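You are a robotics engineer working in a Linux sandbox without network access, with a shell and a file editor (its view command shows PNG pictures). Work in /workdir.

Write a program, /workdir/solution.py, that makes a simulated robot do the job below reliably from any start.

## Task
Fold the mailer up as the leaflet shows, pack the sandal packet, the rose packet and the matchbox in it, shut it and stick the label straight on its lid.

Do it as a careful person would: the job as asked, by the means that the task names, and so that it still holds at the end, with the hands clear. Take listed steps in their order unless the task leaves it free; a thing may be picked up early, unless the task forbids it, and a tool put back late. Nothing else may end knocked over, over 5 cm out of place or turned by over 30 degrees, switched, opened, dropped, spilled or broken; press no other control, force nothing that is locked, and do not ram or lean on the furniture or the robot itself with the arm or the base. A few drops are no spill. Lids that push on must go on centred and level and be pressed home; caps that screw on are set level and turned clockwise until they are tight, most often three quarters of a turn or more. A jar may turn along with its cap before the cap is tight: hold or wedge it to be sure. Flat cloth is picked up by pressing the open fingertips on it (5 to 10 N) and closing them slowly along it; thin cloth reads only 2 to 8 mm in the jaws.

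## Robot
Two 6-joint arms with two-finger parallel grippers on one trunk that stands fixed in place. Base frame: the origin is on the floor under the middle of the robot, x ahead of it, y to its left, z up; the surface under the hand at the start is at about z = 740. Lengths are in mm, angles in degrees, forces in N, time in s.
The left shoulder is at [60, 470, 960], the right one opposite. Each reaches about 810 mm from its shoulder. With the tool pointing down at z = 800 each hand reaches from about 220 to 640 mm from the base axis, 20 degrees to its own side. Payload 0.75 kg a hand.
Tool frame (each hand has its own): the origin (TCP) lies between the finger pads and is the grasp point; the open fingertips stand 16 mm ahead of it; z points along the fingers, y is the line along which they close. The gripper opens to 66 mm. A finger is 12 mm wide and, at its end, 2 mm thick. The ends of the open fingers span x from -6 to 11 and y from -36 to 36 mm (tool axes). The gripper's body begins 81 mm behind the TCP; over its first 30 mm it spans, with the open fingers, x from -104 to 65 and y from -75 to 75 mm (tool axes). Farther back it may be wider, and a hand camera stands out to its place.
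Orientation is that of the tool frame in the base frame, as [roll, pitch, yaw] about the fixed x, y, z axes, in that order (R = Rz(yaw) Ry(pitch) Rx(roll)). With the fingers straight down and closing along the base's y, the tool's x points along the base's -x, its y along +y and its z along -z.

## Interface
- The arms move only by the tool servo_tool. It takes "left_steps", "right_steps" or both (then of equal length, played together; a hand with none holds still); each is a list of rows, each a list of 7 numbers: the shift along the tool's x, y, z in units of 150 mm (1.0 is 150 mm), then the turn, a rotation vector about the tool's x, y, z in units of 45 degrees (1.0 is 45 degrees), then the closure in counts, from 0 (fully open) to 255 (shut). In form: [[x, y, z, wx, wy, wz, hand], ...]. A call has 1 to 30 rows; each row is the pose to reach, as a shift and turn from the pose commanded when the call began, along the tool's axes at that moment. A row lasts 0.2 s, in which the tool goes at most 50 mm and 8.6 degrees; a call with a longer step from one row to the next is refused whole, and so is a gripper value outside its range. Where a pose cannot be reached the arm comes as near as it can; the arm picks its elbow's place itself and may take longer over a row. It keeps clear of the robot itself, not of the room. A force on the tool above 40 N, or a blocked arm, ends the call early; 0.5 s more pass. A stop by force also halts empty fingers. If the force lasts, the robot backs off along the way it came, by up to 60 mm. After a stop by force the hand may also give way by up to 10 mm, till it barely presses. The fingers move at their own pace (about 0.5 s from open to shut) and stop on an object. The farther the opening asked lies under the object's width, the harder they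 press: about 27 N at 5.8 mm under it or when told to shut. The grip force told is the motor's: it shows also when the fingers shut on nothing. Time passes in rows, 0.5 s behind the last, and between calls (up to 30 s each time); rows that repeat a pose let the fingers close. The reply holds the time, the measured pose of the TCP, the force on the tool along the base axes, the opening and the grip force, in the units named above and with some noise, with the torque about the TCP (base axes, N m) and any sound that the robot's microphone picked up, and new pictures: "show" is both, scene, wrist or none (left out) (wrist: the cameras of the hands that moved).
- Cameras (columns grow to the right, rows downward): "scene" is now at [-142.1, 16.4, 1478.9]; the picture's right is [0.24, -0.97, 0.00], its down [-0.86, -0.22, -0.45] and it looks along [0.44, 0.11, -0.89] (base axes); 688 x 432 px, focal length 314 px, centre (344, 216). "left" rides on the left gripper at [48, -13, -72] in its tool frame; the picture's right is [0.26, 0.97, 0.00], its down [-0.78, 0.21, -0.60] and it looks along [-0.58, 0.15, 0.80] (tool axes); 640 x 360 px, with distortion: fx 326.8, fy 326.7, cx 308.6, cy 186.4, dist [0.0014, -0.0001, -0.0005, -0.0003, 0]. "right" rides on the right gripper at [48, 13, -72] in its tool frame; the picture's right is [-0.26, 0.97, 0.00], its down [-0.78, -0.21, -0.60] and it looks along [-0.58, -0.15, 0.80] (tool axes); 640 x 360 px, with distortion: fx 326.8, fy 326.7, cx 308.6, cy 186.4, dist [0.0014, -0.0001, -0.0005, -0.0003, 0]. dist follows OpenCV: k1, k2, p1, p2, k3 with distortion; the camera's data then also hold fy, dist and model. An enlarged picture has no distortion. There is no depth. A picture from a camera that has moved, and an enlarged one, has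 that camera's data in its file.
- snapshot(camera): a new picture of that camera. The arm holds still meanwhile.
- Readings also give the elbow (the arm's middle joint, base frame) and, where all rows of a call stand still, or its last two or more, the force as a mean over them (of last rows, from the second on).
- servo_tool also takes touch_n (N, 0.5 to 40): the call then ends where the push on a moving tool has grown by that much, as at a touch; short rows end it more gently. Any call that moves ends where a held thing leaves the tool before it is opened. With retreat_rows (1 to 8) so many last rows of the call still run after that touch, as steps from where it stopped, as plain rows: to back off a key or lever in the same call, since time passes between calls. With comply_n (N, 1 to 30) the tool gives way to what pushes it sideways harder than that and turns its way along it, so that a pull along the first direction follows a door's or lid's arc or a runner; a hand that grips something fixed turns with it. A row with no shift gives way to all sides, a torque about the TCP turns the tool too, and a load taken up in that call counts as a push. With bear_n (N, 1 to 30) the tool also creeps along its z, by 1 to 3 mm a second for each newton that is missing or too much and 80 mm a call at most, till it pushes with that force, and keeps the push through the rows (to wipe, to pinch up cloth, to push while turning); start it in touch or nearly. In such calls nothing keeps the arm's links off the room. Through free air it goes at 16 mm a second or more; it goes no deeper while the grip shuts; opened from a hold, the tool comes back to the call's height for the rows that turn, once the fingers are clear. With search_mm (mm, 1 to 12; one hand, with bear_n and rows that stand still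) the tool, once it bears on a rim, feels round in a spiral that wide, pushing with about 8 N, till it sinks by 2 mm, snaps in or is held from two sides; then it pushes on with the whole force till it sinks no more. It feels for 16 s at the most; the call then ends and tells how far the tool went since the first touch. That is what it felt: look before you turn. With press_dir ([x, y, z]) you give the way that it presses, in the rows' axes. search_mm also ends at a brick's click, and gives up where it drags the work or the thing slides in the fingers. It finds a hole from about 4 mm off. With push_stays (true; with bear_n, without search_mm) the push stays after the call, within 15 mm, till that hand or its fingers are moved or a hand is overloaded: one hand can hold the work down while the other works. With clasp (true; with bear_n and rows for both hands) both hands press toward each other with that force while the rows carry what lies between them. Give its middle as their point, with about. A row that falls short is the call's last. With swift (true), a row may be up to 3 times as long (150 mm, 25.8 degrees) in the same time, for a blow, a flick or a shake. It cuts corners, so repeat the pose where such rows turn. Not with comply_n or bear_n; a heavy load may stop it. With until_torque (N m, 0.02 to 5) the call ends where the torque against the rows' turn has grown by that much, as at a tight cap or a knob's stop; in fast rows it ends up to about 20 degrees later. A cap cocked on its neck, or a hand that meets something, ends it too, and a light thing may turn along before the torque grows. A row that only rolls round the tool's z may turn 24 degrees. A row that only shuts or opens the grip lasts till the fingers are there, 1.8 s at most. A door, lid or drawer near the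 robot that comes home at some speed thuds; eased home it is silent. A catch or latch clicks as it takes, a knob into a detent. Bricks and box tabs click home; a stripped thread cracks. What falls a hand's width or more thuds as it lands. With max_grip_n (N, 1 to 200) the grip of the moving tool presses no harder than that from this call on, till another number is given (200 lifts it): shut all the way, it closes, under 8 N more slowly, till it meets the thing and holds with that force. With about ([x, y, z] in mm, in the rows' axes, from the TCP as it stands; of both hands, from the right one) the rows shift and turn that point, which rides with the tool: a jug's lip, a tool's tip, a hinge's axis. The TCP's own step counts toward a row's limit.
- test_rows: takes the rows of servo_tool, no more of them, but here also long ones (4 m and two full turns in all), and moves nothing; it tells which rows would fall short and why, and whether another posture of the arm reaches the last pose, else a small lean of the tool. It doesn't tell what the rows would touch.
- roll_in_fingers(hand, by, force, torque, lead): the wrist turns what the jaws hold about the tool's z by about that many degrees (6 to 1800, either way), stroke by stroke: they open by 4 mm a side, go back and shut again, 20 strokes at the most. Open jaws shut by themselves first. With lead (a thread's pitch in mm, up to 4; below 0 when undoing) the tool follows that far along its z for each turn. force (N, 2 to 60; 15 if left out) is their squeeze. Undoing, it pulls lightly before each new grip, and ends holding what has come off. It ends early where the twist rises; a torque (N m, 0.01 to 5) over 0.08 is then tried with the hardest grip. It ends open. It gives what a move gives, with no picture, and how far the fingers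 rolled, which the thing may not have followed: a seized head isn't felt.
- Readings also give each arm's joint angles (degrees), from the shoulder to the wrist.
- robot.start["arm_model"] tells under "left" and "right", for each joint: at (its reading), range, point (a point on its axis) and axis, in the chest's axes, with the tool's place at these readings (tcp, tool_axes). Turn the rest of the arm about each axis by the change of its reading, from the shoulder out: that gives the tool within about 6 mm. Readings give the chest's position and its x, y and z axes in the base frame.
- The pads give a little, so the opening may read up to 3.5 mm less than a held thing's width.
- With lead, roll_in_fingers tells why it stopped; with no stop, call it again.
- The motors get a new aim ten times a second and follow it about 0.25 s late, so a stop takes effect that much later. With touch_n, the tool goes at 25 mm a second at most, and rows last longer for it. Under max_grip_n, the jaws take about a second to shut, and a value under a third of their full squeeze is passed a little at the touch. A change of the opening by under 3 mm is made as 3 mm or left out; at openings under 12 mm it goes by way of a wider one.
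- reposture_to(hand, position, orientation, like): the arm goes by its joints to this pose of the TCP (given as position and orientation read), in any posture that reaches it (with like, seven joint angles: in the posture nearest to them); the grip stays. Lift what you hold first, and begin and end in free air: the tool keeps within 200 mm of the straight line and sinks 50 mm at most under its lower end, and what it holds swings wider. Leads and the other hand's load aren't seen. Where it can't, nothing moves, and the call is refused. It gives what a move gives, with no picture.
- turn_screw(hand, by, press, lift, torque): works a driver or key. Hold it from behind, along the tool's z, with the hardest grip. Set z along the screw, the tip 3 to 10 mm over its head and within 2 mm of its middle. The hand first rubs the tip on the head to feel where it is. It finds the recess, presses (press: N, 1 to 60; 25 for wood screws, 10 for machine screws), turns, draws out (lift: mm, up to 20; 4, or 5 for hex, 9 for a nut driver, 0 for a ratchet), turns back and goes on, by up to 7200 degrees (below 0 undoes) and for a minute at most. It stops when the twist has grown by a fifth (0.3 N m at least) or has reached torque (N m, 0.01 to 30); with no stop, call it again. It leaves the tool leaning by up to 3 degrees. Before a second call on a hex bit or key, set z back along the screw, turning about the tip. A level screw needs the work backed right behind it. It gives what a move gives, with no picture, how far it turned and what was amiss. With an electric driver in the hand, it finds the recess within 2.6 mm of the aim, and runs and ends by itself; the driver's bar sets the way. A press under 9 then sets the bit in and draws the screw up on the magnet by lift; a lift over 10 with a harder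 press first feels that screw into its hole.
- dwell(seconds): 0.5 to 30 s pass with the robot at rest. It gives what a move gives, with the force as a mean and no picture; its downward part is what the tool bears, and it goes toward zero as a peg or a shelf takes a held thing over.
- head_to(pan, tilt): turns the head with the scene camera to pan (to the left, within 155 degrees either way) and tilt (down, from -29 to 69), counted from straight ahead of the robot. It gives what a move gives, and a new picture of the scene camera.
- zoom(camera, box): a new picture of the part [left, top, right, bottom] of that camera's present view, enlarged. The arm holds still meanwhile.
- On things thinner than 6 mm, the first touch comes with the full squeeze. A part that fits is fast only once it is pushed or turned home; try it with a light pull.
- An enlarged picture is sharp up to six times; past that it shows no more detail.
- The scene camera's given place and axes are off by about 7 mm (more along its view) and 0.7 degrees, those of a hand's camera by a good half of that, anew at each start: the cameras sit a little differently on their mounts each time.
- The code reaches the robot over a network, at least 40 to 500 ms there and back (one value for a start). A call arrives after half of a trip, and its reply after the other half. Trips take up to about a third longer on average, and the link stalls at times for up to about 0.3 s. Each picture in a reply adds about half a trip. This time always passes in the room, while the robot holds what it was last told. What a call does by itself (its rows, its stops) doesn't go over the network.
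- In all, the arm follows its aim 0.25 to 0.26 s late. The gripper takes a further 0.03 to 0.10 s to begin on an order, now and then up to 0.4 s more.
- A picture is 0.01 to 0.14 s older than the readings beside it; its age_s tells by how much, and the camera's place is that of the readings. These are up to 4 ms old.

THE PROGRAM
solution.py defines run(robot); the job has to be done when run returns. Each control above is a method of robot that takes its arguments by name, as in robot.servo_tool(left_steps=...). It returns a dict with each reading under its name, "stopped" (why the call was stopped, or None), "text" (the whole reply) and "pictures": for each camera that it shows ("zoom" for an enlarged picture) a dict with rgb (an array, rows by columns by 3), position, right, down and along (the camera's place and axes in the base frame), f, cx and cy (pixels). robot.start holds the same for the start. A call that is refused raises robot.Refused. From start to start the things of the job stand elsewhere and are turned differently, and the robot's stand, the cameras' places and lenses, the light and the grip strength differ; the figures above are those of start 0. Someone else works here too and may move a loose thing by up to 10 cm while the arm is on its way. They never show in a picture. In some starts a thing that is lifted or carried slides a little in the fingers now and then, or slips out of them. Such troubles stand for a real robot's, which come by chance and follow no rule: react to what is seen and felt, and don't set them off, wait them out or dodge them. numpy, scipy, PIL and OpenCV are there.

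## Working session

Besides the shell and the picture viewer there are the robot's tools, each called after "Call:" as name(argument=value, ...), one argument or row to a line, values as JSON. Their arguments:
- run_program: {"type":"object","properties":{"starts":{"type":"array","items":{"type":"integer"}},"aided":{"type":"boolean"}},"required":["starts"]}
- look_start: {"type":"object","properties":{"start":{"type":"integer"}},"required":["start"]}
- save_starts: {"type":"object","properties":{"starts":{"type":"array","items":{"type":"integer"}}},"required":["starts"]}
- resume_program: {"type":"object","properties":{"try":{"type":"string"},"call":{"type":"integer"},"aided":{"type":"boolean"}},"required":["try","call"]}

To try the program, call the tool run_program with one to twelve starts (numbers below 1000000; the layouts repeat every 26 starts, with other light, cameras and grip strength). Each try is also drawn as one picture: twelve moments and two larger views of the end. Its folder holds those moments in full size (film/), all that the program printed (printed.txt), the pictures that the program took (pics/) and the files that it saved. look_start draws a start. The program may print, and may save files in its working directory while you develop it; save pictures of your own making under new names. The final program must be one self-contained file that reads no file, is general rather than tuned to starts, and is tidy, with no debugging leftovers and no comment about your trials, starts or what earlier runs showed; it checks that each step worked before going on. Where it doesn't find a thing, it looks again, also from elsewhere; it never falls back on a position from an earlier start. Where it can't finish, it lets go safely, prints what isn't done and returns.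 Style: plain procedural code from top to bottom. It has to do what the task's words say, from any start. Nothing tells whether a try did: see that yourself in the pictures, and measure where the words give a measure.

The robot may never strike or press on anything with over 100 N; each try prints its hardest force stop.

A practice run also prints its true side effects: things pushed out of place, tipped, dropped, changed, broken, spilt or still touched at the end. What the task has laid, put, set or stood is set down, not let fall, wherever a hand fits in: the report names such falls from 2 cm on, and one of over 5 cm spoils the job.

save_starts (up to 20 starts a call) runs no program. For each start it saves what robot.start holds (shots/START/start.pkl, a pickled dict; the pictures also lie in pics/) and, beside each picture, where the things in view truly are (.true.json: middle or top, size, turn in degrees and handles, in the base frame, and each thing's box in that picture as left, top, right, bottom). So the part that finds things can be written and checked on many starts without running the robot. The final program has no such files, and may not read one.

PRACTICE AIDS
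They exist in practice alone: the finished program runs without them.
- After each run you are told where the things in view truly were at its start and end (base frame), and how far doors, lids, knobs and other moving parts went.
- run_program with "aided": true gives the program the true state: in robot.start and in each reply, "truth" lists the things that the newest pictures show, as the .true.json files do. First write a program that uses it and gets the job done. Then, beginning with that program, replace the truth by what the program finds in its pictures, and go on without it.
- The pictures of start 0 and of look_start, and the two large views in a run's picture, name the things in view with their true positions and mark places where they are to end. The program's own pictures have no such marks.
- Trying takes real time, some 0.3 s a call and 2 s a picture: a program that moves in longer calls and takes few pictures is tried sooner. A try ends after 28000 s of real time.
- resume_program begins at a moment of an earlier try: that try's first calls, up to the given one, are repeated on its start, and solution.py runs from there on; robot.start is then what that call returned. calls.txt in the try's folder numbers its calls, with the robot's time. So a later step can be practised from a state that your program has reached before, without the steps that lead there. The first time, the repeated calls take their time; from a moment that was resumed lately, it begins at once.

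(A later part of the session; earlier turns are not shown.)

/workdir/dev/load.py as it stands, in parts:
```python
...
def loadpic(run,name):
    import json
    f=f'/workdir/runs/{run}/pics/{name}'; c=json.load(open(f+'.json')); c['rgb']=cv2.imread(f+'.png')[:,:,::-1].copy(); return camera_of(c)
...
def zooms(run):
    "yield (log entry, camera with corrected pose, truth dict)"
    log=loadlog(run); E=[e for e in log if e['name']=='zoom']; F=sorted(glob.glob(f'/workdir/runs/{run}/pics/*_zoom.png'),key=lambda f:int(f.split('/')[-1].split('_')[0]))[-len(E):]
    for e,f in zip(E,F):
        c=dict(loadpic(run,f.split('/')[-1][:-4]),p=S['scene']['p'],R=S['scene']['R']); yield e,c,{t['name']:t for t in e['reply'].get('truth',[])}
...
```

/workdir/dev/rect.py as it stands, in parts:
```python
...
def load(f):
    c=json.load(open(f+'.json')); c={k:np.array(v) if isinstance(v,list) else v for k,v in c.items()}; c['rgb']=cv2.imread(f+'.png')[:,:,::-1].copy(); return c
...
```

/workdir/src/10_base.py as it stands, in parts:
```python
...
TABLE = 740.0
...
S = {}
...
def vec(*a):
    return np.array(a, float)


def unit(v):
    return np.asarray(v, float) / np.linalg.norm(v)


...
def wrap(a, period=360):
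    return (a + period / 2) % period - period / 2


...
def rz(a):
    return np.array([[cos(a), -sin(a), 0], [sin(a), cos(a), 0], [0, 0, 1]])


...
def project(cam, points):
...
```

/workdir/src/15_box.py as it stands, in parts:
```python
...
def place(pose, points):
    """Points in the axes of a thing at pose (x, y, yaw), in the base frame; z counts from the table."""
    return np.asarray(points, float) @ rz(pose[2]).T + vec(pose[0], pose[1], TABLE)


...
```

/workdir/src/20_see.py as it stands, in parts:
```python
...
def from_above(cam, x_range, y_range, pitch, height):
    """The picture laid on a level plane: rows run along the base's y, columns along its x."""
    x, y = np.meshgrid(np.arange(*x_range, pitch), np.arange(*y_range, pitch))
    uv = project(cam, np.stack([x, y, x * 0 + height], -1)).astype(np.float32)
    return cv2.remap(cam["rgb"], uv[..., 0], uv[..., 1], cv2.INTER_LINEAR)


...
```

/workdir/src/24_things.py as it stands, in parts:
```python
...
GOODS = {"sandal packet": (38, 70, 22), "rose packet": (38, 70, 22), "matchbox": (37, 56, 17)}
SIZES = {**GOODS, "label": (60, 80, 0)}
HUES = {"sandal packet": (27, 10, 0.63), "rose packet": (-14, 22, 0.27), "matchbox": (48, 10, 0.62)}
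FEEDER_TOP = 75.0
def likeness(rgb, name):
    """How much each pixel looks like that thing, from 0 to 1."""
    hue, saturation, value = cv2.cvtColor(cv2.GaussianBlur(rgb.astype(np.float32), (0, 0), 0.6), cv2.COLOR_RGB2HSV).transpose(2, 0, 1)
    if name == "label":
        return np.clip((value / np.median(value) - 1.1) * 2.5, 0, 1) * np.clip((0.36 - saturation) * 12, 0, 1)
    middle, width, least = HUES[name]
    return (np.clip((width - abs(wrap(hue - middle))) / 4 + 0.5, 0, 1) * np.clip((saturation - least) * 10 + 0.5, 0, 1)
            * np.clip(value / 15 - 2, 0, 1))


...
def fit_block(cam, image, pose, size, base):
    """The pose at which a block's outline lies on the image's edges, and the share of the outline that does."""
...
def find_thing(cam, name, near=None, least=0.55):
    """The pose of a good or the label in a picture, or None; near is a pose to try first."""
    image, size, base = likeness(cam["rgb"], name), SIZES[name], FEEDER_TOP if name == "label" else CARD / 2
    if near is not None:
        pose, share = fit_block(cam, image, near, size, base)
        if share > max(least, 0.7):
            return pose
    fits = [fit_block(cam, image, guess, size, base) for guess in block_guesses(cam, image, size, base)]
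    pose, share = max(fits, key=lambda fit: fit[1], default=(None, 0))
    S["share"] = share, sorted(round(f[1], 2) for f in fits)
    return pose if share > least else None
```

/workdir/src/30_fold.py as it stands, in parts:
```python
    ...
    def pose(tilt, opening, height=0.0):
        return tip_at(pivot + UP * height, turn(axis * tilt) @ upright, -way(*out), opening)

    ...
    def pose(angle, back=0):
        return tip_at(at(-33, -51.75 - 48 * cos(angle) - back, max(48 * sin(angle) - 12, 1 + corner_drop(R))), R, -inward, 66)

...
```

View /workdir/view/a.png

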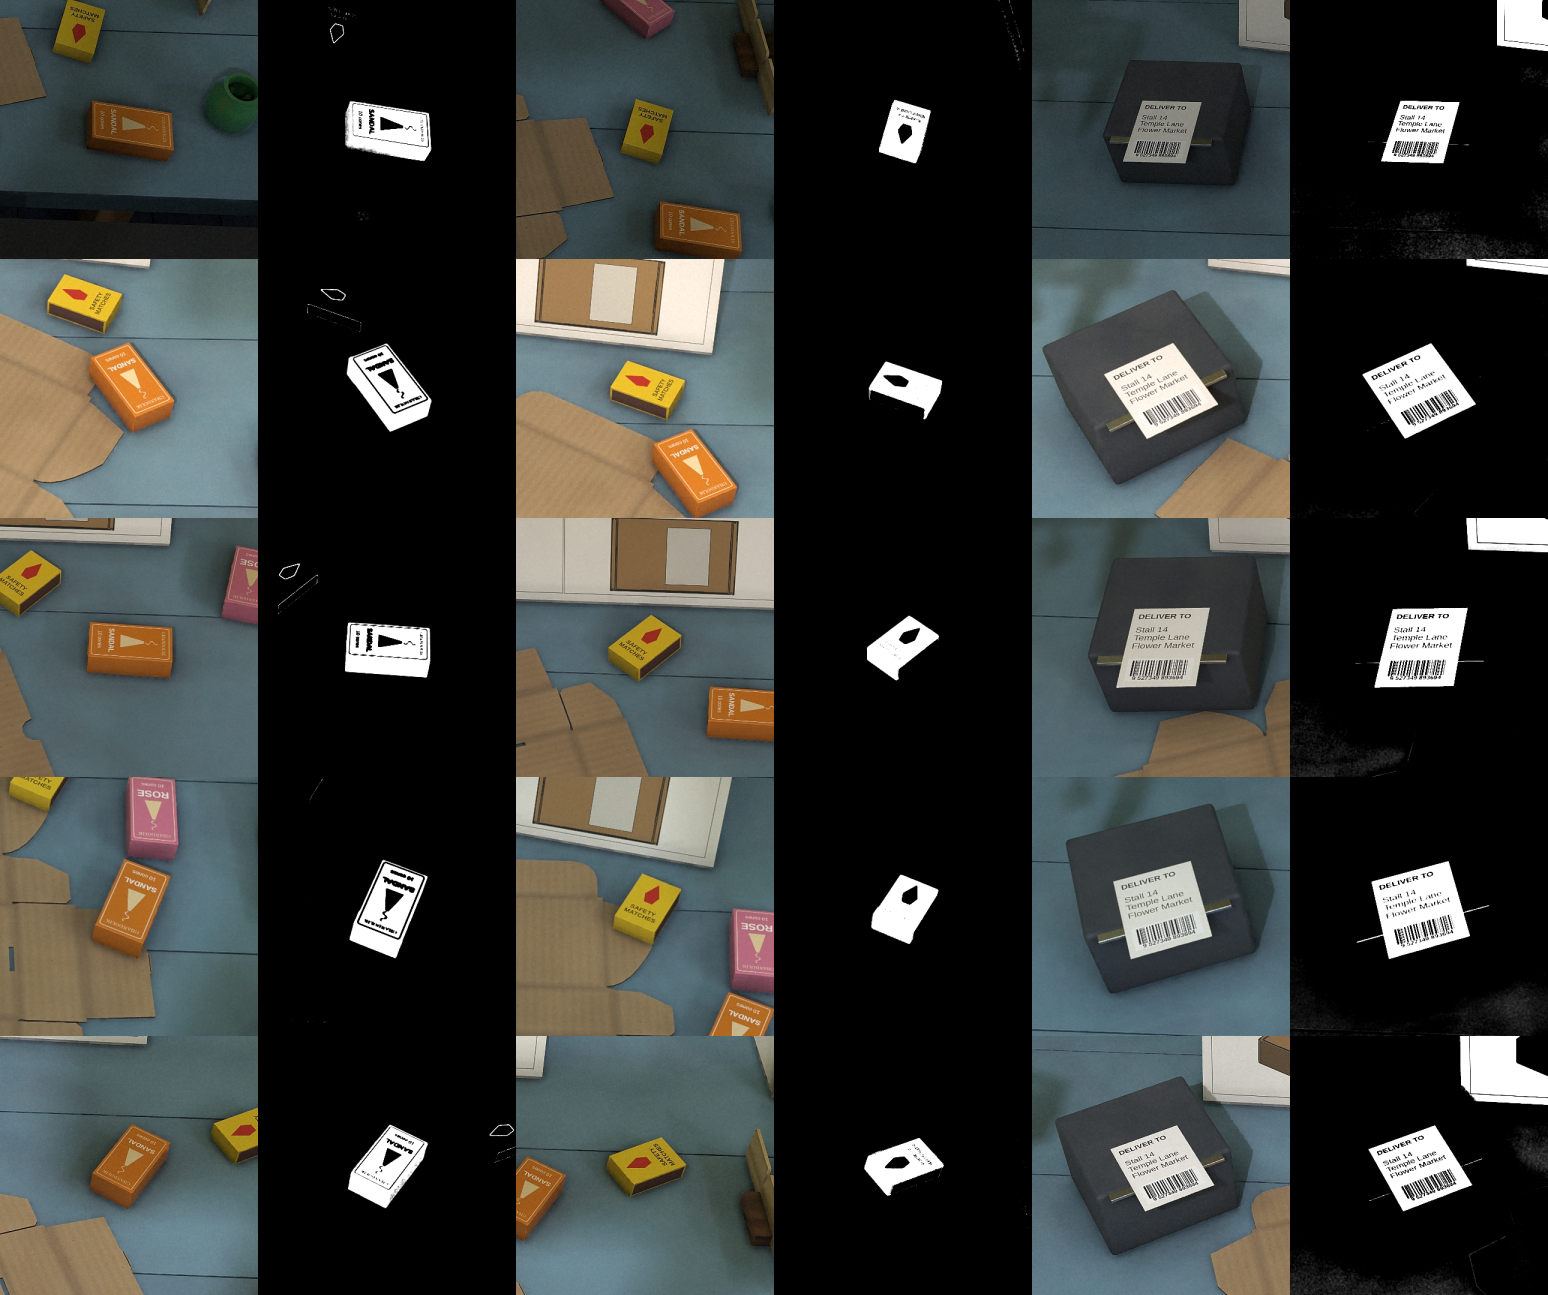

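```bash
cd /workdir && cat > /tmp/t3.py <<'E'
exec(open('/workdir/dev/load.py').read())
for st in (1,5,6,16,20):
    Z=list(zooms(f'066_start{st}'))
    for k,n in ((-2,'matchbox'),(-6,'sandal packet'),(-4,'rose packet')):
        e,c,T=Z[k]; pose=S['goods'][n]; sz=GOODS[n]
        hsv=cv2.cvtColor(cv2.GaussianBlur(c['rgb'].astype(np.float32),(0,0),.6),cv2.COLOR_RGB2HSV)
        out=[]
        for nm,nrm,pts in (('top',(0,0,1),[(x*sz[0]*.45,y*sz[1]*.45,sz[2]) for x in(-1,1) for y in np.linspace(-1,1,9)]),*[('side',(s,0,0),[(s*sz[0]/2,y*sz[1]*.4,sz[2]*.5) for y in np.linspace(-1,1,9)]) for s in(1,-1)],*[('end',(0,s,0),[(x*sz[0]*.4,s*sz[1]/2,sz[2]*.5) for x in np.linspace(-1,1,9)]) for s in(1,-1)]):
            P=place(pose,pts)
            if unit(c['p']-P[0])@(rz(pose[2])@vec(*nrm))>.25:
                uv=project(c,P).round().astype(int); v=hsv[uv[:,1],uv[:,0]]; v[:,0]=wrap(v[:,0]); out.append((nm,np.median(v,0)))
        print(st,n[:5],*[f'{a}{b}' for a,b in out])
    e,c,T=Z[-9]; hsv=cv2.cvtColor(cv2.GaussianBlur(c['rgb'].astype(np.float32),(0,0),.6),cv2.COLOR_RGB2HSV); uv=project(c,place(S['box'],[(x,y,0) for x in range(-70,70,5) for y in range(-90,190,5)])).round().astype(int); print('  card',np.percentile(hsv[uv[:,1],uv[:,0]],[2,50,98],axis=0).ravel())
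E
python3 /tmp/t3.py
```

```text
1 match top[ 48.29   0.85 123.46] end[47.47  0.81 81.53]
1 sanda top[ 29.76   0.73 114.42] side[27.13  0.82 52.99]
1 rose  top[ -0.24   0.37 108.3 ] side[-4.16  0.46 57.07] end[-14.45   0.44  84.19]Traceback (most recent call last):
  File "/tmp/t3.py", line 13, in <module>
    e,c,T=Z[-9]; hsv=cv2.cvtColor(cv2.GaussianBlur(c['rgb'].astype(np.float32),(0,0),.6),cv2.COLOR_RGB2HSV); uv=project(c,place(S['box'],[(x,y,0) for x in range(-70,70,5) for y in range(-90,190,5)])).round().astype(int); print('  card',np.percentile(hsv[uv[:,1],uv[:,0]],[2,50,98],axis=0).ravel())
                                                                                                                                                                                                                                                          ~~~^^^^^^^^^^^^^^^^^
IndexError: index 499 is out of bounds for axis 0 with size 432
```

```bash
cd /workdir && sed -i 's/e,c,T=Z\[-9\]/e,c,T=Z[3]/' /tmp/t3.py && python3 /tmp/t3.py
```

```text
1 match top[ 48.29   0.85 123.46] end[47.47  0.81 81.53]
1 sanda top[ 29.76   0.73 114.42] side[27.13  0.82 52.99]
1 rose  top[ -0.24   0.37 108.3 ] side[-4.16  0.46 57.07] end[-14.45   0.44  84.19]
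  card [31.5   0.37 77.68 34.74  0.4  87.99 38.4   0.43 95.81]
5 match top[ 46.33   0.79 237.78] side[14.35  0.39 77.78]
5 sanda top[ 28.67   0.66 228.36] side[ 25.98   0.77 165.04] end[ 25.82   0.75 162.48]
5 rose  top[  0.04   0.34 226.97] side[ -8.56   0.43 149.79] end[-10.44   0.45 131.21]
  card [ 31.41   0.38 154.26  33.29   0.41 172.28  35.08   0.43 182.9 ]
6 match top[ 47.1    0.81 179.55] side[11.43  0.39 52.5 ] end[ 46.51   0.78 106.07]
6 sanda top[ 28.21   0.66 166.58] side[ 26.61   0.79 131.62]
6 rose  top[  3.29   0.4  145.97] end[-14.09   0.45 122.97]
  card [ 31.4    0.39 108.66  33.25   0.41 123.08  35.14   0.43 131.58]
16 match top[ 49.88   0.8  189.75] end[ 47.73   0.78 144.81]
16 sanda top[ 29.88   0.59 178.64] end[ 28.11   0.79 127.82]
16 rose  top[ -4.68   0.31 185.67] end[-16.63   0.41 111.61]
  card [ 34.98   0.34 116.5   37.1    0.36 130.74  39.46   0.38 140.  ]
20 match top[ 48.13   0.82 171.93] side[11.05  0.36 43.96] end[46.6   0.82 93.37]
20 sanda top[ 30.25   0.73 158.29] end[ 26.99   0.75 113.79]
20 rose  top[  0.39   0.38 161.34] end[-8.34  0.42 90.91]
  card [ 31.83   0.35 134.2   34.33   0.37 148.64  36.75   0.4  157.68]
```

```bash
cd /workdir && python3 - <<'E'
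s=open('src/24_things.py').read()
s=s.replace('''HUES = {"sandal packet": (27, 10, 0.63), "rose packet": (-14, 22, 0.27), "matchbox": (48, 10, 0.62)}''',
'''HUES = {"sandal packet": [(27, 10, 0.55)], "rose packet": [(-12, 22, 0.25)], "matchbox": [(48, 10, 0.58), (13, 9, 0.25)]}''')
s=s.replace('''    """How much each pixel looks like that thing, from 0 to 1."""''','''    """How much each pixel looks like that thing, from 0 to 1. HUES has its colours: hue, leeway, least saturation."""''')
s=s.replace('''    middle, width, least = HUES[name]
    return (np.clip((width - abs(wrap(hue - middle))) / 4 + 0.5, 0, 1) * np.clip((saturation - least) * 10 + 0.5, 0, 1)
            * np.clip(value / 15 - 2, 0, 1))
''','''    like = np.max([np.clip((width - abs(wrap(hue - middle))) / 4 + 0.5, 0, 1) * np.clip((saturation - least) * 10 + 0.5, 0, 1)
                   for middle, width, least in HUES[name]], 0) * np.clip(value / 12 - 1, 0, 1)
    return cv2.morphologyEx(like, cv2.MORPH_CLOSE, np.ones((5, 5)))
''')
s=s.replace('S["share"] = share, sorted(round(f[1], 2) for f in fits)','S["share"] = sorted(round(float(f[1]), 2) for f in fits)')
open('src/24_things.py','w').write(s)
E
cat > /tmp/t4.py <<'E'
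exec(open('/workdir/dev/load.py').read())
for st in (1,5,6,16,20):
    Z=list(zooms(f'066_start{st}'))
    for k,n in ((-2,'matchbox'),(-6,'sandal packet'),(-4,'rose packet')):
        r=find_thing(Z[k-1][1],n,least=.45); sh=S['share']; c=Z[k][1]
        p,share=fit_block(c,likeness(c['rgb'],n),r,SIZES[n],.75); t=Z[k][2][n]
        e=p-vec(*t['centre'][:2],t['yaw'])-S['bias']; e[2]=wrap(e[2],180)
        print(st,n[:5],sh,round(share,2),e)
E
python3 /tmp/t4.py
```

```text
1 match [0.0, 0.23, 0.23, 1.0] 1.0 [1.3  0.97 0.06]
1 sanda [0.25, 0.27, 0.31, 0.98] 1.0 [ 1.64  0.48 -0.53]
1 rose  [0.3, 0.38, 1.0] 1.0 [ 0.37  2.86 -0.06]
5 match [0.64] 0.73 [ 1.49 -0.21  0.72]
5 sanda [0.29, 0.36, 0.38, 0.95] 1.0 [ 0.67  0.51 -0.61]
5 rose  [0.27, 0.39, 1.0] 1.0 [ 0.32 -0.01 -0.08]
6 match [0.57, 0.63] 0.79 [-0.09  2.17  3.19]
6 sanda [0.36, 0.36, 0.37, 0.89] 1.0 [ 0.82  1.51 -0.07]
6 rose  [0.43, 1.0, 1.0] 1.0 [0.61 2.31 0.88]
16 match [0.29, 0.76] 1.0 [-0.49 -0.08 -0.27]
16 sanda [0.31, 0.35, 0.4, 1.0] 1.0 [-1.05 -0.32 -0.05]
16 rose  [0.35, 0.99, 1.0] 1.0 [-1.55 -0.55 -0.81]
20 match [0.67] 0.86 [2.66 2.23 2.1 ]
20 sanda [0.26, 0.3, 0.33, 0.89] 1.0 [0.91 2.02 1.  ]
20 rose  [0.2, 0.27, 1.0] 1.0 [1.94 0.64 0.5 ]
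```

```bash
cd /workdir && cat > /tmp/t2.py <<'E'
exec(open('/workdir/dev/load.py').read())
ims=[]
for st in (5,6,20):
    Z=list(zooms(f'066_start{st}'))
    e,c,T=Z[-2]; n='matchbox'
    im=c['rgb'][130:300,250:440]; lk=(likeness(c['rgb'],n)[130:300,250:440,None]*255).repeat(3,2).astype(np.uint8)
    ims.append(cv2.resize(np.vstack([im,lk]),None,fx=2,fy=2))
cv2.imwrite('/workdir/view/a.png',np.hstack(ims)[:,:,::-1])
E
python3 /tmp/t2.py
```

```text
(no output)
```

View /workdir/view/a.png

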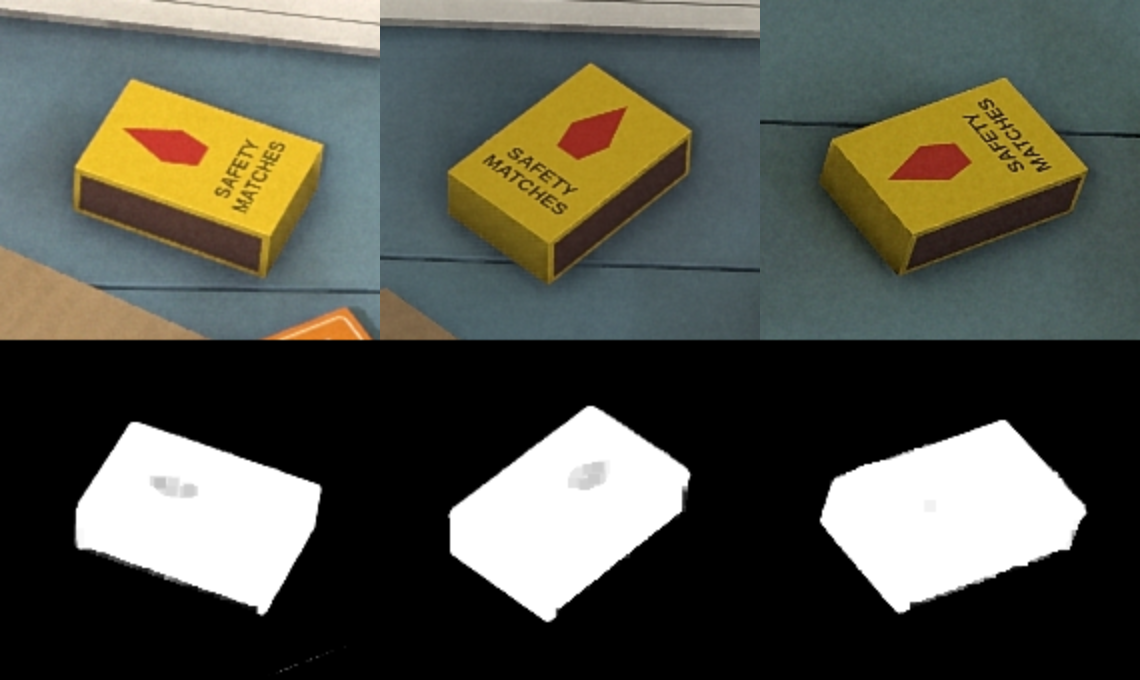

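```bash
cd /workdir && grep -h "checkpoint" runs/0{2[4-9],3[0-9],4[0-6],5[6-9],6[0-5]}_start13/notes.txt | cut -c1-190 | awk '!s[$4$5]++' ; grep -h "pry" runs/0{2[4-9],3[0-9],4[0-6]}_start13/notes.txt | cut -c1-200 | tail -8; grep -v "^\[.*sound" runs/060_start13/notes.txt | cut -c1-200 | tail -24; cat runs/061_start13/notes.txt | cut -c1-160 | head -18
```

```text
[87] == checkpoint walls [349, -27, 741] y-96 t0 F=78 B=59 eLF=0 eRF=-1 eLB=0 oL=0 tL=0 iL=0 lid=0 wL=0
[100] == checkpoint ears [348, -26, 741] y-96 t0 F=75 B=64 eLF=0 eRF=75 eLB=0 eRB=74 oL=0 tL=0 tR=1 iR=1
[109] == checkpoint side pried [348, -26, 741] y-95 t0 F=76 B=64 eLF=0 eRF=75 eLB=0 oL=0 oR=0 tL=0 tR=1 iR=11
[121] == checkpoint side up [348, -25, 741] y-95 t0 F=73 B=64 eLF=0 eRF=75 eLB=0 oL=0 tL=0 tR=1 iL=0 iR=13
[131] == checkpoint pinched [348, -25, 741] y-95 t0 F=74 B=65 eLF=0 eRF=91 eLB=0 eRB=90 oL=0 oR=90 tL=0 tR=26 iR=115
[137] == checkpoint left ears [349, -25, 741] y-96 t0 F=76 B=64 eLF=75 eRF=75 eLB=74 eRB=73 oR=43 tL=0 tR=0 iR=12
[147] == checkpoint held [348, -26, 742] y-95 t1 F=80 B=84 eLF=70 eLB=69 oL=1 tL=0 iL=0 lid=0 tuck=0 wL=-1
[147] == checkpoint held [349, -25, 741] y-96 t0 F=79 B=79 eLF=71 eLB=76 oL=0 tL=0 iL=0 lid=-1 tuck=0 wL=-1
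[157] == checkpoint pinched [349, -25, 741] y-96 t0 eLF=71 eRF=89 eLB=74 eRB=89 oL=1 oR=90 tL=0 tR=-7 iL=0 iR=0 wL=-1
    roll_side('right'); close('pinched', xs=(0,120),ys=(-80,80),zs=(0, 80)); checkpoint('pinched')
[99] == checkpoint ears [353, -28, 741] y-99 t0 F=71 B=67 eLF=82 eRF=-1 eLB=65 eRB=0 oR=1 tL=0 tR=1 iL=0
[130] == checkpoint held [351, -28, 741] y-99 t0 F=69 B=88 eRF=-1 eRB=0 oR=1 tR=1 iR=1 lid=0 tuck=0 wR=0
[141] == checkpoint pinched [351, -29, 741] y-99 t0 B=88 eLF=90 eRB=0 oL=90 oR=1 tL=45 tR=1 iL=120 wL=7 wR=0
[148] == checkpoint pushed [363, -28, 741] y-94 t0 F=76 B=80 eLF=90 eRF=-1 eLB=90 oL=90 oR=1 tL=48 iL=120 wL=7
[174] == checkpoint free [349, -26, 741] y-94 t0 tR=84 wR=-1
[124] == checkpoint ears [367, -28, 741] y-98 t0 eLF=103 eRF=94 eLB=51 oL=0 oR=0 tL=0 tR=0 iL=0 iR=1 wL=4
[124] == checkpoint ears [349, -26, 741] y-96 t0 eLF=85 eRF=84 eLB=88 eRB=87 oL=0 oR=0 tL=0 tR=0 iL=0 iR=1
    stand_walls('left'); close('held', zs=(0, 200)); follow_truth(); checkpoint('held')
[171] == checkpoint rolled [344, -44, 756] y-94 t10 eLF=62 eRF=90 eLB=71 eRB=90 oL=10 oR=90 tL=0 tR=91 iR=51 wL=1
[176] == checkpoint clicked [344, -40, 741] y-94 t0 eLF=60 eRF=89 eLB=64 eRB=89 oL=2 oR=89 tL=0 tR=101 iR=61 wL=-1
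[172] == checkpoint rolled [348, -30, 742] y-93 t1 eLF=71 eRF=89 eLB=76 eRB=89 oL=1 oR=89 tL=0 tR=87 iR=92 wL=0
[177] == checkpoint clicked [349, -32, 741] y-92 t0 eLF=68 eRF=90 eLB=74 eRB=90 oL=2 oR=90 tL=0 tR=97 iR=82 wL=-1
[184] == checkpoint one side [346, -33, 741] y-88 t0 tR=97 wR=0
[164] == checkpoint held [345, -26, 741] y-95 t0 F=82 B=88 eLF=86 eLB=96 oL=0 tL=0 iL=0 lid=-1 tuck=0 wL=-1
[170] == checkpoint rolled [346, -26, 741] y-93 t0 eLF=84 eRF=90 eLB=96 eRB=90 oL=1 oR=90 tL=0 tR=66 iR=114 wL=-1
[182] == checkpoint rolled [351, -26, 741] y-96 t0 eLF=86 eRF=90 eLB=84 eRB=90 oL=1 oR=90 tL=0 tR=87 iR=93 wL=0
[215] == checkpoint rolled [353, -24, 744] y-95 t2 eLF=90 eRF=89 eLB=90 oL=90 oR=90 tL=87 tR=87 iL=93 iR=94 wR=0
[221] == checkpoint two sides [353, -23, 741] y-95 t0 tR=87 wR=0
[267] == checkpoint packed [350, -24, 741] y-95 t0 tR=87 wR=0
[319] == checkpoint wings [356, -28, 741] y-95 t0 F=89 B=90 oR=89 tR=87 iR=92 lid=-1 tuck=0 wL=87 wR=90
[335] == checkpoint creased [375, -29, 741] y-95 t0 tR=87 wR=90
[368] == checkpoint shut [379, -23, 741] y-80 t0 tR=87 wR=90
[328] == checkpoint turned [356, -28, 750] y-94 t10 F=90 B=90 oR=89 tL=87 tR=87 iR=92 lid=0 tuck=99 wL=87 wR=90
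[343] == checkpoint creased [403, -254, 741] y-113 t0 oR=89 tR=87 iR=92 lid=-1 tuck=69 wR=90
[378] == checkpoint shut [403, -254, 741] y-113 t0 oR=89 tR=87 iR=92 lid=-1 tuck=69 wR=90
[344] == checkpoint creased [355, -28, 741] y-94 t0 tR=87 wR=90
[377] == checkpoint shut [360, -26, 741] y-93 t0 tR=87 wR=90
[344] == checkpoint creased [372, -25, 741] y-102 t0 oR=89 tR=87 wR=90
[379] == checkpoint shut [376, -24, 741] y-101 t0 oR=89 tR=87 iR=92 wL=87 wR=90
[339] == checkpoint corner [357, -28, 741] y-95 t0 B=90 eLF=89 oL=89 tL=87 tR=87 iL=92 lid=0 tuck=132 wL=87 wR=90
[365] == checkpoint shut [337, -20, 741] y-94 t0 tR=87 wR=90
[396] == checkpoint slid [396, 10, 741] y-96 t0 oL=89 tL=87 tR=87 iL=92 wL=89
[410] == checkpoint label F=89 oR=89 tL=87 tR=87 iL=92 lid=92
[436] == checkpoint laid [324, 24, 741] y-132 t0 eLF=89 tL=87 tuck=78
[454] == checkpoint laid [398, 13, 741] y-96 t0 eLF=89 oL=89 tL=87 iL=92 wL=89
[105] pry 50.5 48.5 47.7 6.7 [348, -26, 741] y-96 t0 F=75 B=64 eLF=0 eRF=98 eLB=0 oL=0 oR=0 tL=0 tR=6 iR=27
[104] pry 50.5 50.6 48.5 6.6 [353, -28, 741] y-99 t0 F=71 B=67 eLF=111 eRF=-1 eRB=0 oL=0 oR=1 tL=10 tR=1 iL=22
[134] pry 50.5 49.9 47.4 6.8 [349, -26, 741] y-96 t0 F=73 B=60 eLF=85 eRF=100 eLB=88 eRB=87 oL=0 oR=0 tR=6 iR=28
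[193] pry 50.5 49.4 47.0 7.2 [351, -22, 743] y-95 t1 eLF=104 eRF=89 eLB=86 eRB=89 oL=1 oR=90 tL=6 tR=86 iL=26 iR=94
[339] == checkpoint corner [357, -28, 741] y-95 t0 B=90 eLF=89 oL=89 tL=87 tR=87 iL=92 lid=0 tuck=132 wL=87 wR=90
[340] l tip [-16.7  12.3 116.6] lag [ 1.7 -0.   2.5] F [12.9 10.  -0.5] o28.8
[341] lid [354, -24, 741] y-94 t0 F=90 B=92 oL=89 tL=87 tR=87 iL=92 lid=16 tuck=132 wL=87 wR=90
[342] l tip [-15.9 -12.9  91.4] lag [ 0.9 -2.8 -1.8] F [0.4 0.6 4.5] o28.5
[343] lid [354, -24, 741] y-94 t0 F=90 B=92 eLF=89 oL=89 tL=87 iL=92 lid=43 tuck=133 wL=87 wR=90
[344] l tip [-14.7 -24.1  64. ] lag [-0.2 -1.4 -2.7] F [-10.4  -4.1   4.3] o28.3
[345] lid [356, -24, 741] y-94 t0 F=90 B=92 eLF=89 tL=87 tR=87 iL=92 lid=68 tuck=131 wL=88 wR=90
[346] l tip [-15.4 -37.2  60.8] lag [ 0.4 -3.1 -2.7] F [-2.   0.2 -3.6] o46.4
[347] lid [346, -23, 741] y-94 t0 F=89 B=92 eLF=89 tL=87 tR=87 iL=92 lid=66 tuck=109 wL=88 wR=90
[348] l tip [-15.2 -40.7  51.7] lag [ 0.4 -6.1 -5.6] F [-5.1 -1.   6.8] o47.8
[349] lid [341, -22, 741] y-93 t0 F=87 B=91 eLF=89 oL=89 tL=87 iL=92 lid=80 tuck=104 wL=88 wR=90
[350] l tip [-15.  -40.2  50.9] lag [ 0.2 -6.7 -7.4] F [-9.2 -3.8 11.8] o47.7
[351] lid [341, -22, 741] y-93 t0 F=87 B=91 eLF=89 oL=89 tL=87 iL=92 lid=81 tuck=104 wL=88 wR=90
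[352] l tip [-15.  -40.2  50.9] lag [ 0.2 -6.7 -7.4] F [-4.3 -0.6 16.9] o47.7
[353] lid [341, -22, 741] y-93 t0 F=87 B=91 eLF=89 oL=89 tL=87 iL=92 lid=81 tuck=104 wL=88 wR=90
[354] l tip [-15.  -40.2  50.9] lag [ 0.2 -6.7 -7.4] F [-6.1 -1.3 20.1] o47.7
[355] lid [341, -22, 741] y-93 t0 F=87 B=91 eLF=89 oL=89 tL=87 iL=92 lid=81 tuck=104 wL=88 wR=90
[356] l tip [-15.  -40.5  50.4] lag [ 0.2 -6.5 -7. ] F [-7.8 -2.7 24.6] o47.4
[357] lid [341, -22, 741] y-93 t0 F=87 B=91 eLF=89 oL=89 tL=87 iL=92 lid=82 tuck=105 wL=88 wR=90
[358] l tip [-15.  -40.7  48.5] lag [ 0.3 -6.3 -5.1] F [11.8  6.8 29.9] o47.0
[359] lid [341, -22, 741] y-93 t0 F=85 B=91 eLF=89 oL=89 tL=87 iL=92 lid=84 tuck=105 wL=88 wR=90
[363] shut [337, -20, 741] y-94 t0 F=89 B=90 eLF=89 tL=87 tR=87 iL=92 lid=80 tuck=97 wL=88 wR=90
[365] shut [337, -20, 741] y-94 t0 tR=87 wR=90
[365] == checkpoint shut [337, -20, 741] y-94 t0 tR=87 wR=90
[368] l tip [ -0.2 -38.1  58.3] lag [0.2 2.2 1.2] F [1.5 1.1 4.9] o0.0
[369] lid [337, -20, 741] y-94 t0 F=89 B=90 eLF=89 tL=87 tR=87 iL=92 lid=85 tuck=94 wL=88 wR=90
[370] l tip [ -0.2 -38.2  54.6] lag [0.2 2.2 0.9] F [1.4 1.  3.8] o0.0
[371] lid [337, -20, 741] y-94 t0 F=89 B=90 eLF=89 tL=87 tR=87 iL=92 lid=87 tuck=92 wL=88 wR=90
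[372] l tip [ -0.6 -38.5  50.5] lag [0.6 2.6 1. ] F [0.8 0.6 3.7] o0.0
[373] lid [337, -20, 741] y-94 t0 F=89 B=90 eLF=89 oL=89 tL=87 iL=92 lid=89 tuck=90 wL=89 wR=90
[374] l tip [ -1.7 -39.4  46.7] lag [1.5 3.4 3.8] F [-0.1 -0.   3.6] o0.0
[375] lid [337, -20, 741] y-94 t0 F=89 B=91 eLF=89 oL=89 tL=87 iL=92 lid=92 tuck=88 wL=89 wR=90
[376] l tip [ -1.7 -39.5  46.4] lag [1.6 3.5 4.1] F [0.8 1.4 7.6] o0.0
[377] lid [337, -20, 741] y-94 t0 F=89 B=91 eLF=89 oL=89 tL=87 iL=92 lid=91 tuck=88 wL=89 wR=90
[378] l tip [ -1.7 -39.6  46.2] lag [1.6 3.6 4.3] F [ 2.1  1.  11.3] o0.0
[379] lid [337, -20, 741] y-94 t0 F=89 B=91 eLF=89 oL=89 tL=87 iL=92 lid=91 tuck=88 wL=89 wR=90
[380] l tip [ -1.8 -39.5  45.9] lag [1.7 3.5 4.6] F [ 0.7 -0.8 14.8] o0.0
[381] lid [337, -20, 741] y-94 t0 F=89 B=91 eLF=89 oL=89 tL=87 iL=92 lid=91 tuck=88 wL=89 wR=90
[386] shut [337, -20, 741] y-94 t0 oR=89 tR=87
[388] shut [337, -20, 741] y-94 t0 oR=89 tR=87
[388] == checkpoint shut [337, -20, 741] y-94 t0 oR=89 tR=87
[388] {'mailer': {'name': 'mailer', 'centre': [337.0, -20.0, 741.0], 'size': [171.0, 102.0, 2.0], 'yaw': -94.0, 'tilt': 0, 'foot_top_z': [740.0, 742.0]}, 'label
```

```bash
cd /workdir && for i in 10 11 12 13 14 15 16 20 21 22; do echo "--- e$i"; cat dev/e$i.py | cut -c1-260; done; cat runs/045_start13/notes.txt | cut -c1-230
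```

```text
--- e10
def experiment():
    S['watch']=['lid','tuck','left wing','right wing']
    let_go('right'); park('right')
    hold_walls('left'); close('held', zs=(0, 200)); follow_truth(); checkpoint('held')
    roll_side('right'); close('pinched', xs=(0,120),ys=(-80,80),zs=(0, 80)); checkpoint('pinched')
    move('right',[aim_of('right')],opening=30,rest=3,show='both'); note(state('right'), angles())
    move('right',[shifted(aim_of('right'),UP*90)]); park('right'); close('end', zs=(0, 200))
--- e11
def experiment():
    S['watch']=['lid','tuck','left wing','right wing']
    roll_side('right'); close('pinched', xs=(0,120),ys=(-80,80),zs=(0, 80)); checkpoint('pinched')
    move('right',[(*aim_of('right'),-UP*8)],rest=3); note(state('right'), angles())
    move('right',[aim_of('right')],opening=30,rest=3,show='both'); note(state('right'), angles())
    move('right',[shifted(aim_of('right'),UP*90)]); park('right'); close('end', zs=(0, 200))
--- e12
def experiment():
    S['angles'].update(front=76,back=64); S['watch']=['lid','tuck','left wing','right wing']
    press_floor('right', 40, -5, (0.55, -0.1, 1), 24, 14)
    fold_ears('left'); checkpoint('ears')
    pry('left',(-185,-22),(-1,0,0),47,(0,-1,0),28,force=8,hold=3); checkpoint('side pried')
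    raise_side('left'); park('left'); let_go('right'); park('right'); close('up', zs=(0, 200)); follow_truth(); checkpoint('side up')
    hold_back_wall(); S['angles'].update(back=88); close('held', zs=(0, 200)); follow_truth(); checkpoint('held')
    roll_side('left'); close('pinched', zs=(0, 200)); checkpoint('pinched')
    move('right',[back_wall_grasp(88)],opening=20,rest=2); move('right',[back_wall_grasp(88,95)]); close('free', zs=(0, 200))
    push_front_wall('right'); close('pushed', zs=(0, 200)); checkpoint('pushed')
    move('left',[(*aim_of('left'),-UP*6)],rest=3,show='both'); note(state('left'), angles())
    move('left',[aim_of('left')],opening=30,rest=3,show='both'); note(state('left'), angles())
    move('left',[shifted(aim_of('left'),UP*90)]); park('left'); close('end', zs=(0, 200))
--- e13
def hold_walls(hand):
    s = -SIDE[hand]
    def on_edge(wall, y):
        end = 1 if wall == "back" else -1
        edge = folded(f"{hand} {wall} ear", S["angles"], [(s * 105.5, end * 96, CARD / 2), (s * 130.3, end * 82, CARD / 2)])
        return edge[0] + (edge[1] - edge[0]) * (y - edge[0, 1]) / (edge[1, 1] - edge[0, 1])
    first = np.array([on_edge("front", -24), on_edge("back", 42)])
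    last = np.array([(first[0, 0], -11.5, 34.5), (first[1, 0], 18, 39)])
    def row(share, push, lift=0.0):
        front, back = first + (last - first) * share
        R = leaning(np.cross((1, 0, 0), unit((back - front) * (0, 1, 1))) + (0.3 * s, 0, 0), back - front, (-s, 0, 0))
        opening = np.linalg.norm(back - front) - 1
        return joints_for(hand, *tip_at(at(*(front + back) / 2) + UP * lift, R)), counts(opening), -UP * push
    above = forward(hand, row(0, 0, 10)[0] + S["offset"][hand])
    play({hand: rows_swing(hand, *shifted(above, way(s * 30, 0, 30)), row(0, 0)[1])}, max_grip_n=200)
    move(hand, [above], step=10, rest=2)
    play({hand: [row(0, 0, 6), row(0, 0, 3), row(0, 0), row(0, 3), row(0, 5), row(0, 5)]}, show='both')
    note(state(hand), angles())
    play({hand: [row(t, 5 + 2 * t) for t in np.linspace(0, 0.5, 6)]}, show='both')
    note(state(hand), angles())
    for t in (0.6,0.7,0.8,0.9,1.0):
        play({hand: [row(t, 5 + 2 * t)]*3}, show='both')
        note(state(hand), angles())
        if max(ang('front'),ang('back'))>86.5: break
def experiment():
    S['watch']=['lid','tuck','left wing','right wing']
    let_go('right'); park('right')
    hold_walls('left'); S['angles'].update(back=88); close('held', zs=(0, 200)); follow_truth(); checkpoint('held')
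    roll_side('right'); checkpoint('pinched')
    move('right',[(*aim_of('right'),-UP*6)],rest=3,show='both',max_grip_n=200); note(state('right'), angles())
    move('right',[aim_of('right')],opening=24,rest=3,show='both'); note(state('right'), angles())
    move('right',[shifted(aim_of('right'),UP*90)]); park('right'); close('end', zs=(0, 200))
--- e14
def experiment():
    h='right'
    move(h,[aim_of(h)],rest=6,show='both',max_grip_n=2); note(state(h),S['reply']['right_grasp_force'], angles())
    for k in range(3):
        move(h,[shifted(aim_of(h),-UP*2.5)],step=1,rest=2,show='both'); note(state(h),S['reply']['right_grasp_force'], angles())
    move(h,[aim_of(h)],opening=12,rest=3,show='both',max_grip_n=200); note(state(h), angles())
    move(h,[aim_of(h)],opening=24,rest=3,show='both'); note(state(h), angles())
    note(S['reply']['text'][:1500])
--- e15
def experiment():
    h='right'
    move(h,[shifted(pose_of(h),way(4,0,0))],rest=1)
    move(h,[shifted(aim_of(h),UP*90)],step=10); park(h); close('right gone',zs=(0,200))
    p,R=aim_of('left')
    move('left',[(p,R),(p+UP*10,R)],step=3,rest=2); move('left',[(p+UP*80+way(-30,-25,0),R)]); park('left'); close('both gone',zs=(0,200))
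    wait(20); close('later',zs=(0,200)); follow_truth(); checkpoint('free')
    R=leaning((0.1,-0.2,1),(0,1,0),(1,0,0))
    pose=tip_at(at(82.5,0,50),R)
    swing(h,shifted(pose,UP*60),0); move(h,[shifted(pose,UP*8)],rest=2)
    for f in (4,10,16,22):
        move(h,[(*pose,-UP*f)],step=4,rest=3,show='both'); note(f,state(h),angles(),[x for x in S['reply'].get('text','').split('\n') if 'click' in x or 'sound' in x])
    let_go(h); park(h); close('end',zs=(0,200))
--- e16
def experiment():
    S['angles'].update(front=76,back=66); S['watch']=['lid','tuck','left wing','right wing']
    press_floor('right', 120, -8, (0.15, -0.05, 1), 60, 12)
    fold_ear('left','back'); fold_ear('left','front'); park('left'); close('ears'); let_go('right'); park('right'); close('ears'); follow_truth(); checkpoint('left ears')
    press_floor('left', -120, -8, (-0.15, -0.05, 1), 60, 12)
    fold_ear('right','back'); fold_ear('right','front'); close('ears'); checkpoint('ears')
--- e20
def experiment():
    S['watch']=['lid','tuck']; S['angles'].update(front=89,back=89)
    close('goods',xs=(-100,330),ys=(-110,280))
    pack('matchbox',true_good('matchbox') if 'DRY' not in globals() else vec(392,-267,-102))
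    move('right',[shifted(aim_of('right'),way(200,-10,20))],step=30); close('packed',zs=(0,200)); follow_truth(); note(goods_in_box()); checkpoint('packed')
    crease_wings(); park('left'); close('wings',zs=(0,200)); follow_truth(); checkpoint('wings')
    S['watch']=[]
    crease_tuck(); checkpoint('tuck held')
    move('right',[tuck_pose(0,110),tuck_pose(0,90,5),shifted(tuck_pose(0,80,20),way(0,-50,0))],step=10); park('right'); close('tuck',zs=(0,200)); follow_truth(); checkpoint('tuck')
--- e21
def experiment():
    S['watch']=['lid','tuck','left wing','right wing']; S['angles'].update(front=89,back=89,lid=-7)
    hold_lid(20,84,(0.65,0,1),(1,0,0),10); close('held',zs=(0,200)); follow_truth()
    crease_wing('left'); close('wing',zs=(0,200)); withdraw('right',30,90); follow_truth(); checkpoint('left wing')
    S['angles']['left wing']=87
    hold_lid(79,70,(1,0,0.35),(0,0,1),6); checkpoint('side hold')
    crease_tuck(); checkpoint('tuck')
    withdraw('right',24,90)
    move('left',[(*aim_of('left'),lid_push(8))],step=4,rest=1); S['angles']['tuck']=170
    crease_wing('right'); close('wing',zs=(0,200)); checkpoint('right wing')
    park('right'); withdraw('left',44,80); park('left'); close('creased',zs=(0,200)); follow_truth(); checkpoint('creased')
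--- e22
def experiment():
    S['watch']=['lid','left wing','right wing']; S['angles'].update(front=89,back=89,lid=-7)
    hold_lid(62,55,(1,0,0.3),(0,0,1),10); checkpoint('side hold')
    crease_tuck(); wait(8); checkpoint('tuck')
    withdraw('left',44,80); park('left'); close('creased',zs=(0,200)); follow_truth(); checkpoint('creased')
[178] r tip [81.7 -4.1 73. ] lag [-1.5  1.   0.4] F [10.1 -3.9  1.9] o43.8 [351, -27, 741] y-96 t0 eLF=86 eRF=90 eLB=84 oL=0 oR=90 tL=0 tR=24 iR=31 wL=0 wR=0
[179]   !! stopped in row 29 (right hand): the held thing left the tool; the commanded pose is now the measured one
[180] r tip [83.6 -0.3 17.2] lag [0.1 0.1 0. ] F [ 0.2 -0.3 -0.4] o8.3 [352, -26, 741] y-95 t0 eLF=86 eRF=89 eLB=85 eRB=89 oL=1 oR=90 tL=0 tR=81 iR=98 wL=0
[181] r tip [83.7 -1.2 17. ] lag [-0.4 -1.8 -1. ] F [ 8.2 -3.   2.3] o6.2 [351, -26, 741] y-96 t0 eLF=86 eRF=89 eLB=84 eRB=89 oL=1 oR=90 tL=0 tR=82 iR=99 wL=0
[182]   sound heard click
[182] r tip [83.3  0.3 11.7] lag [-0.1 -3.2 -4.7] F [ 4.9 -2.3  7.8] o6.2 [351, -26, 741] y-96 t0 eLF=86 eRF=90 eLB=84 eRB=90 oL=1 oR=90 tL=0 tR=87 iR=93 wL=0
[182] == checkpoint rolled [351, -26, 741] y-96 t0 eLF=86 eRF=90 eLB=84 eRB=90 oL=1 oR=90 tL=0 tR=87 iR=93 wL=0
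[188] one side [352, -23, 742] y-95 t0 F=88 B=87 eLF=85 eRF=89 eRB=89 oR=90 tR=87 iR=94 lid=0 wR=0
[188] == checkpoint one side [352, -23, 742] y-95 t0 F=88 B=87 eLF=85 eRF=89 eRB=89 oR=90 tR=87 iR=94 lid=0 wR=0
[193] pry 50.5 49.4 47.0 7.2 [351, -22, 743] y-95 t1 eLF=104 eRF=89 eLB=86 eRB=89 oL=1 oR=90 tL=6 tR=86 iL=26 iR=94
[197] == checkpoint side pried [351, -23, 744] y-95 t1 F=88 eLF=85 eRF=89 eRB=89 oR=90 tL=1 tR=87 iL=10 iR=94 wR=0
[200] l tip [-139.8  -26.3   30.3] lag [-2.  -0.3 -2.3] F [-1.2 -1.  -7.4] o65.9
[201] side [353, -24, 744] y-95 t1 eLF=85 eRF=89 eLB=86 eRB=89 oL=6 oR=90 tL=6 tR=86 iL=19 iR=94
[202] l tip [-113.7  -26.7   60.6] lag [-1.1  0.2 -2.5] F [-1.6 -1.3 -7.1] o65.9
[203] side [353, -23, 745] y-95 t0 eLF=85 eRF=89 eLB=86 eRB=89 oL=25 oR=90 tL=13 tR=87 iL=27 iR=94
[204] l tip [-78.2 -26.9  62.6] lag [ 0.4  0.3 -2.5] F [-7.3 -5.   0.5] o65.8
[205] side [353, -23, 745] y-95 t1 eLF=87 eRF=89 eLB=87 eRB=89 oL=65 oR=90 tL=3 tR=87 iL=13 iR=94
[206] l tip [-54.8 -26.7  54.7] lag [ 1.   0.2 -2.7] F [-9.7 -5.6  2.1] o65.9
[207] side [353, -24, 745] y-95 t1 eLF=90 eRF=89 eLB=90 eRB=89 oL=90 oR=90 tL=1 tR=87 iL=12 iR=94
[209] == checkpoint side up [352, -23, 746] y-95 t0 F=88 eRF=89 eRB=89 oR=90 tL=1 tR=87 iL=12 iR=94 wL=0 wR=0
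[212] l tip [-81.9  -3.   73.9] lag [ 1.8 -0.  -0.4] F [-10.1  -5.9   1.2] o43.4 [354, -23, 746] y-96 t0 eLF=90 eLB=90 oL=90 oR=90 tL=30 tR=88 iL=30 iR=93 wL=0 wR=0
[213]   !! stopped in row 29 (left hand): the held thing left the tool; the commanded pose is now the measured one
[213] l tip [-84.6  -0.9  17.6] lag [0. 0. 0.] F [-3.8 -3.  -0.8] o8.0 [353, -21, 745] y-96 t1 eLF=89 eRF=89 eLB=89 oL=89 oR=90 tL=83 tR=87 iL=96 iR=94 wR=0
[214] l tip [-84.   -1.6  17.5] lag [ 0.8 -1.4 -1.4] F [-4.6 -1.7  2.4] o6.2 [352, -22, 746] y-95 t1 eLF=90 eRF=89 eLB=90 oL=90 oR=90 tL=85 tR=87 iL=96 iR=93 wR=0
[215]   sound heard click
[215] l tip [-82.3  -0.4  12.4] lag [-0.9 -2.6 -5.4] F [-8.9 -5.7  8.5] o6.4 [353, -24, 744] y-95 t2 eLF=90 eRF=89 eLB=90 oL=90 oR=90 tL=87 tR=87 iL=93 iR=94 wR=0
[215] == checkpoint rolled [353, -24, 744] y-95 t2 eLF=90 eRF=89 eLB=90 oL=90 oR=90 tL=87 tR=87 iL=93 iR=94 wR=0
[221] two sides [353, -23, 741] y-95 t0 tR=87 wR=0
[221] == checkpoint two sides [353, -23, 741] y-95 t0 tR=87 wR=0
```

```bash
cd /workdir && cat > /tmp/t5.py <<'E'
exec(open('/workdir/dev/load.py').read())
ims=[]
for st in (5,6,16,20):
    Z=list(zooms(f'066_start{st}'))
    c=dict(loadpic(f'066_start{st}','002_scene'),p=S['scene']['p'],R=S['scene']['R'])
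    im=from_above(c,(150,950),(-560,560),1.4,TABLE).copy()
    for x in range(200,950,100): cv2.line(im,(int((x-150)/1.4),0),(int((x-150)/1.4),2000),(255,255,0),1)
    cl=S['clutter']; cl=cl[cl[:,2]<755]
    for p in cl: cv2.circle(im,(int((p[0]-150)/1.4),int((p[1]+560)/1.4)),1,(255,0,0),-1)
    ims.append(im.transpose(1,0,2)[::-1,::-1])
cv2.imwrite('/workdir/view/a.png',np.vstack([np.hstack(ims[:2]),np.hstack(ims[2:])])[:,:,::-1])
E
python3 /tmp/t5.py
```

```text
(no output)
```

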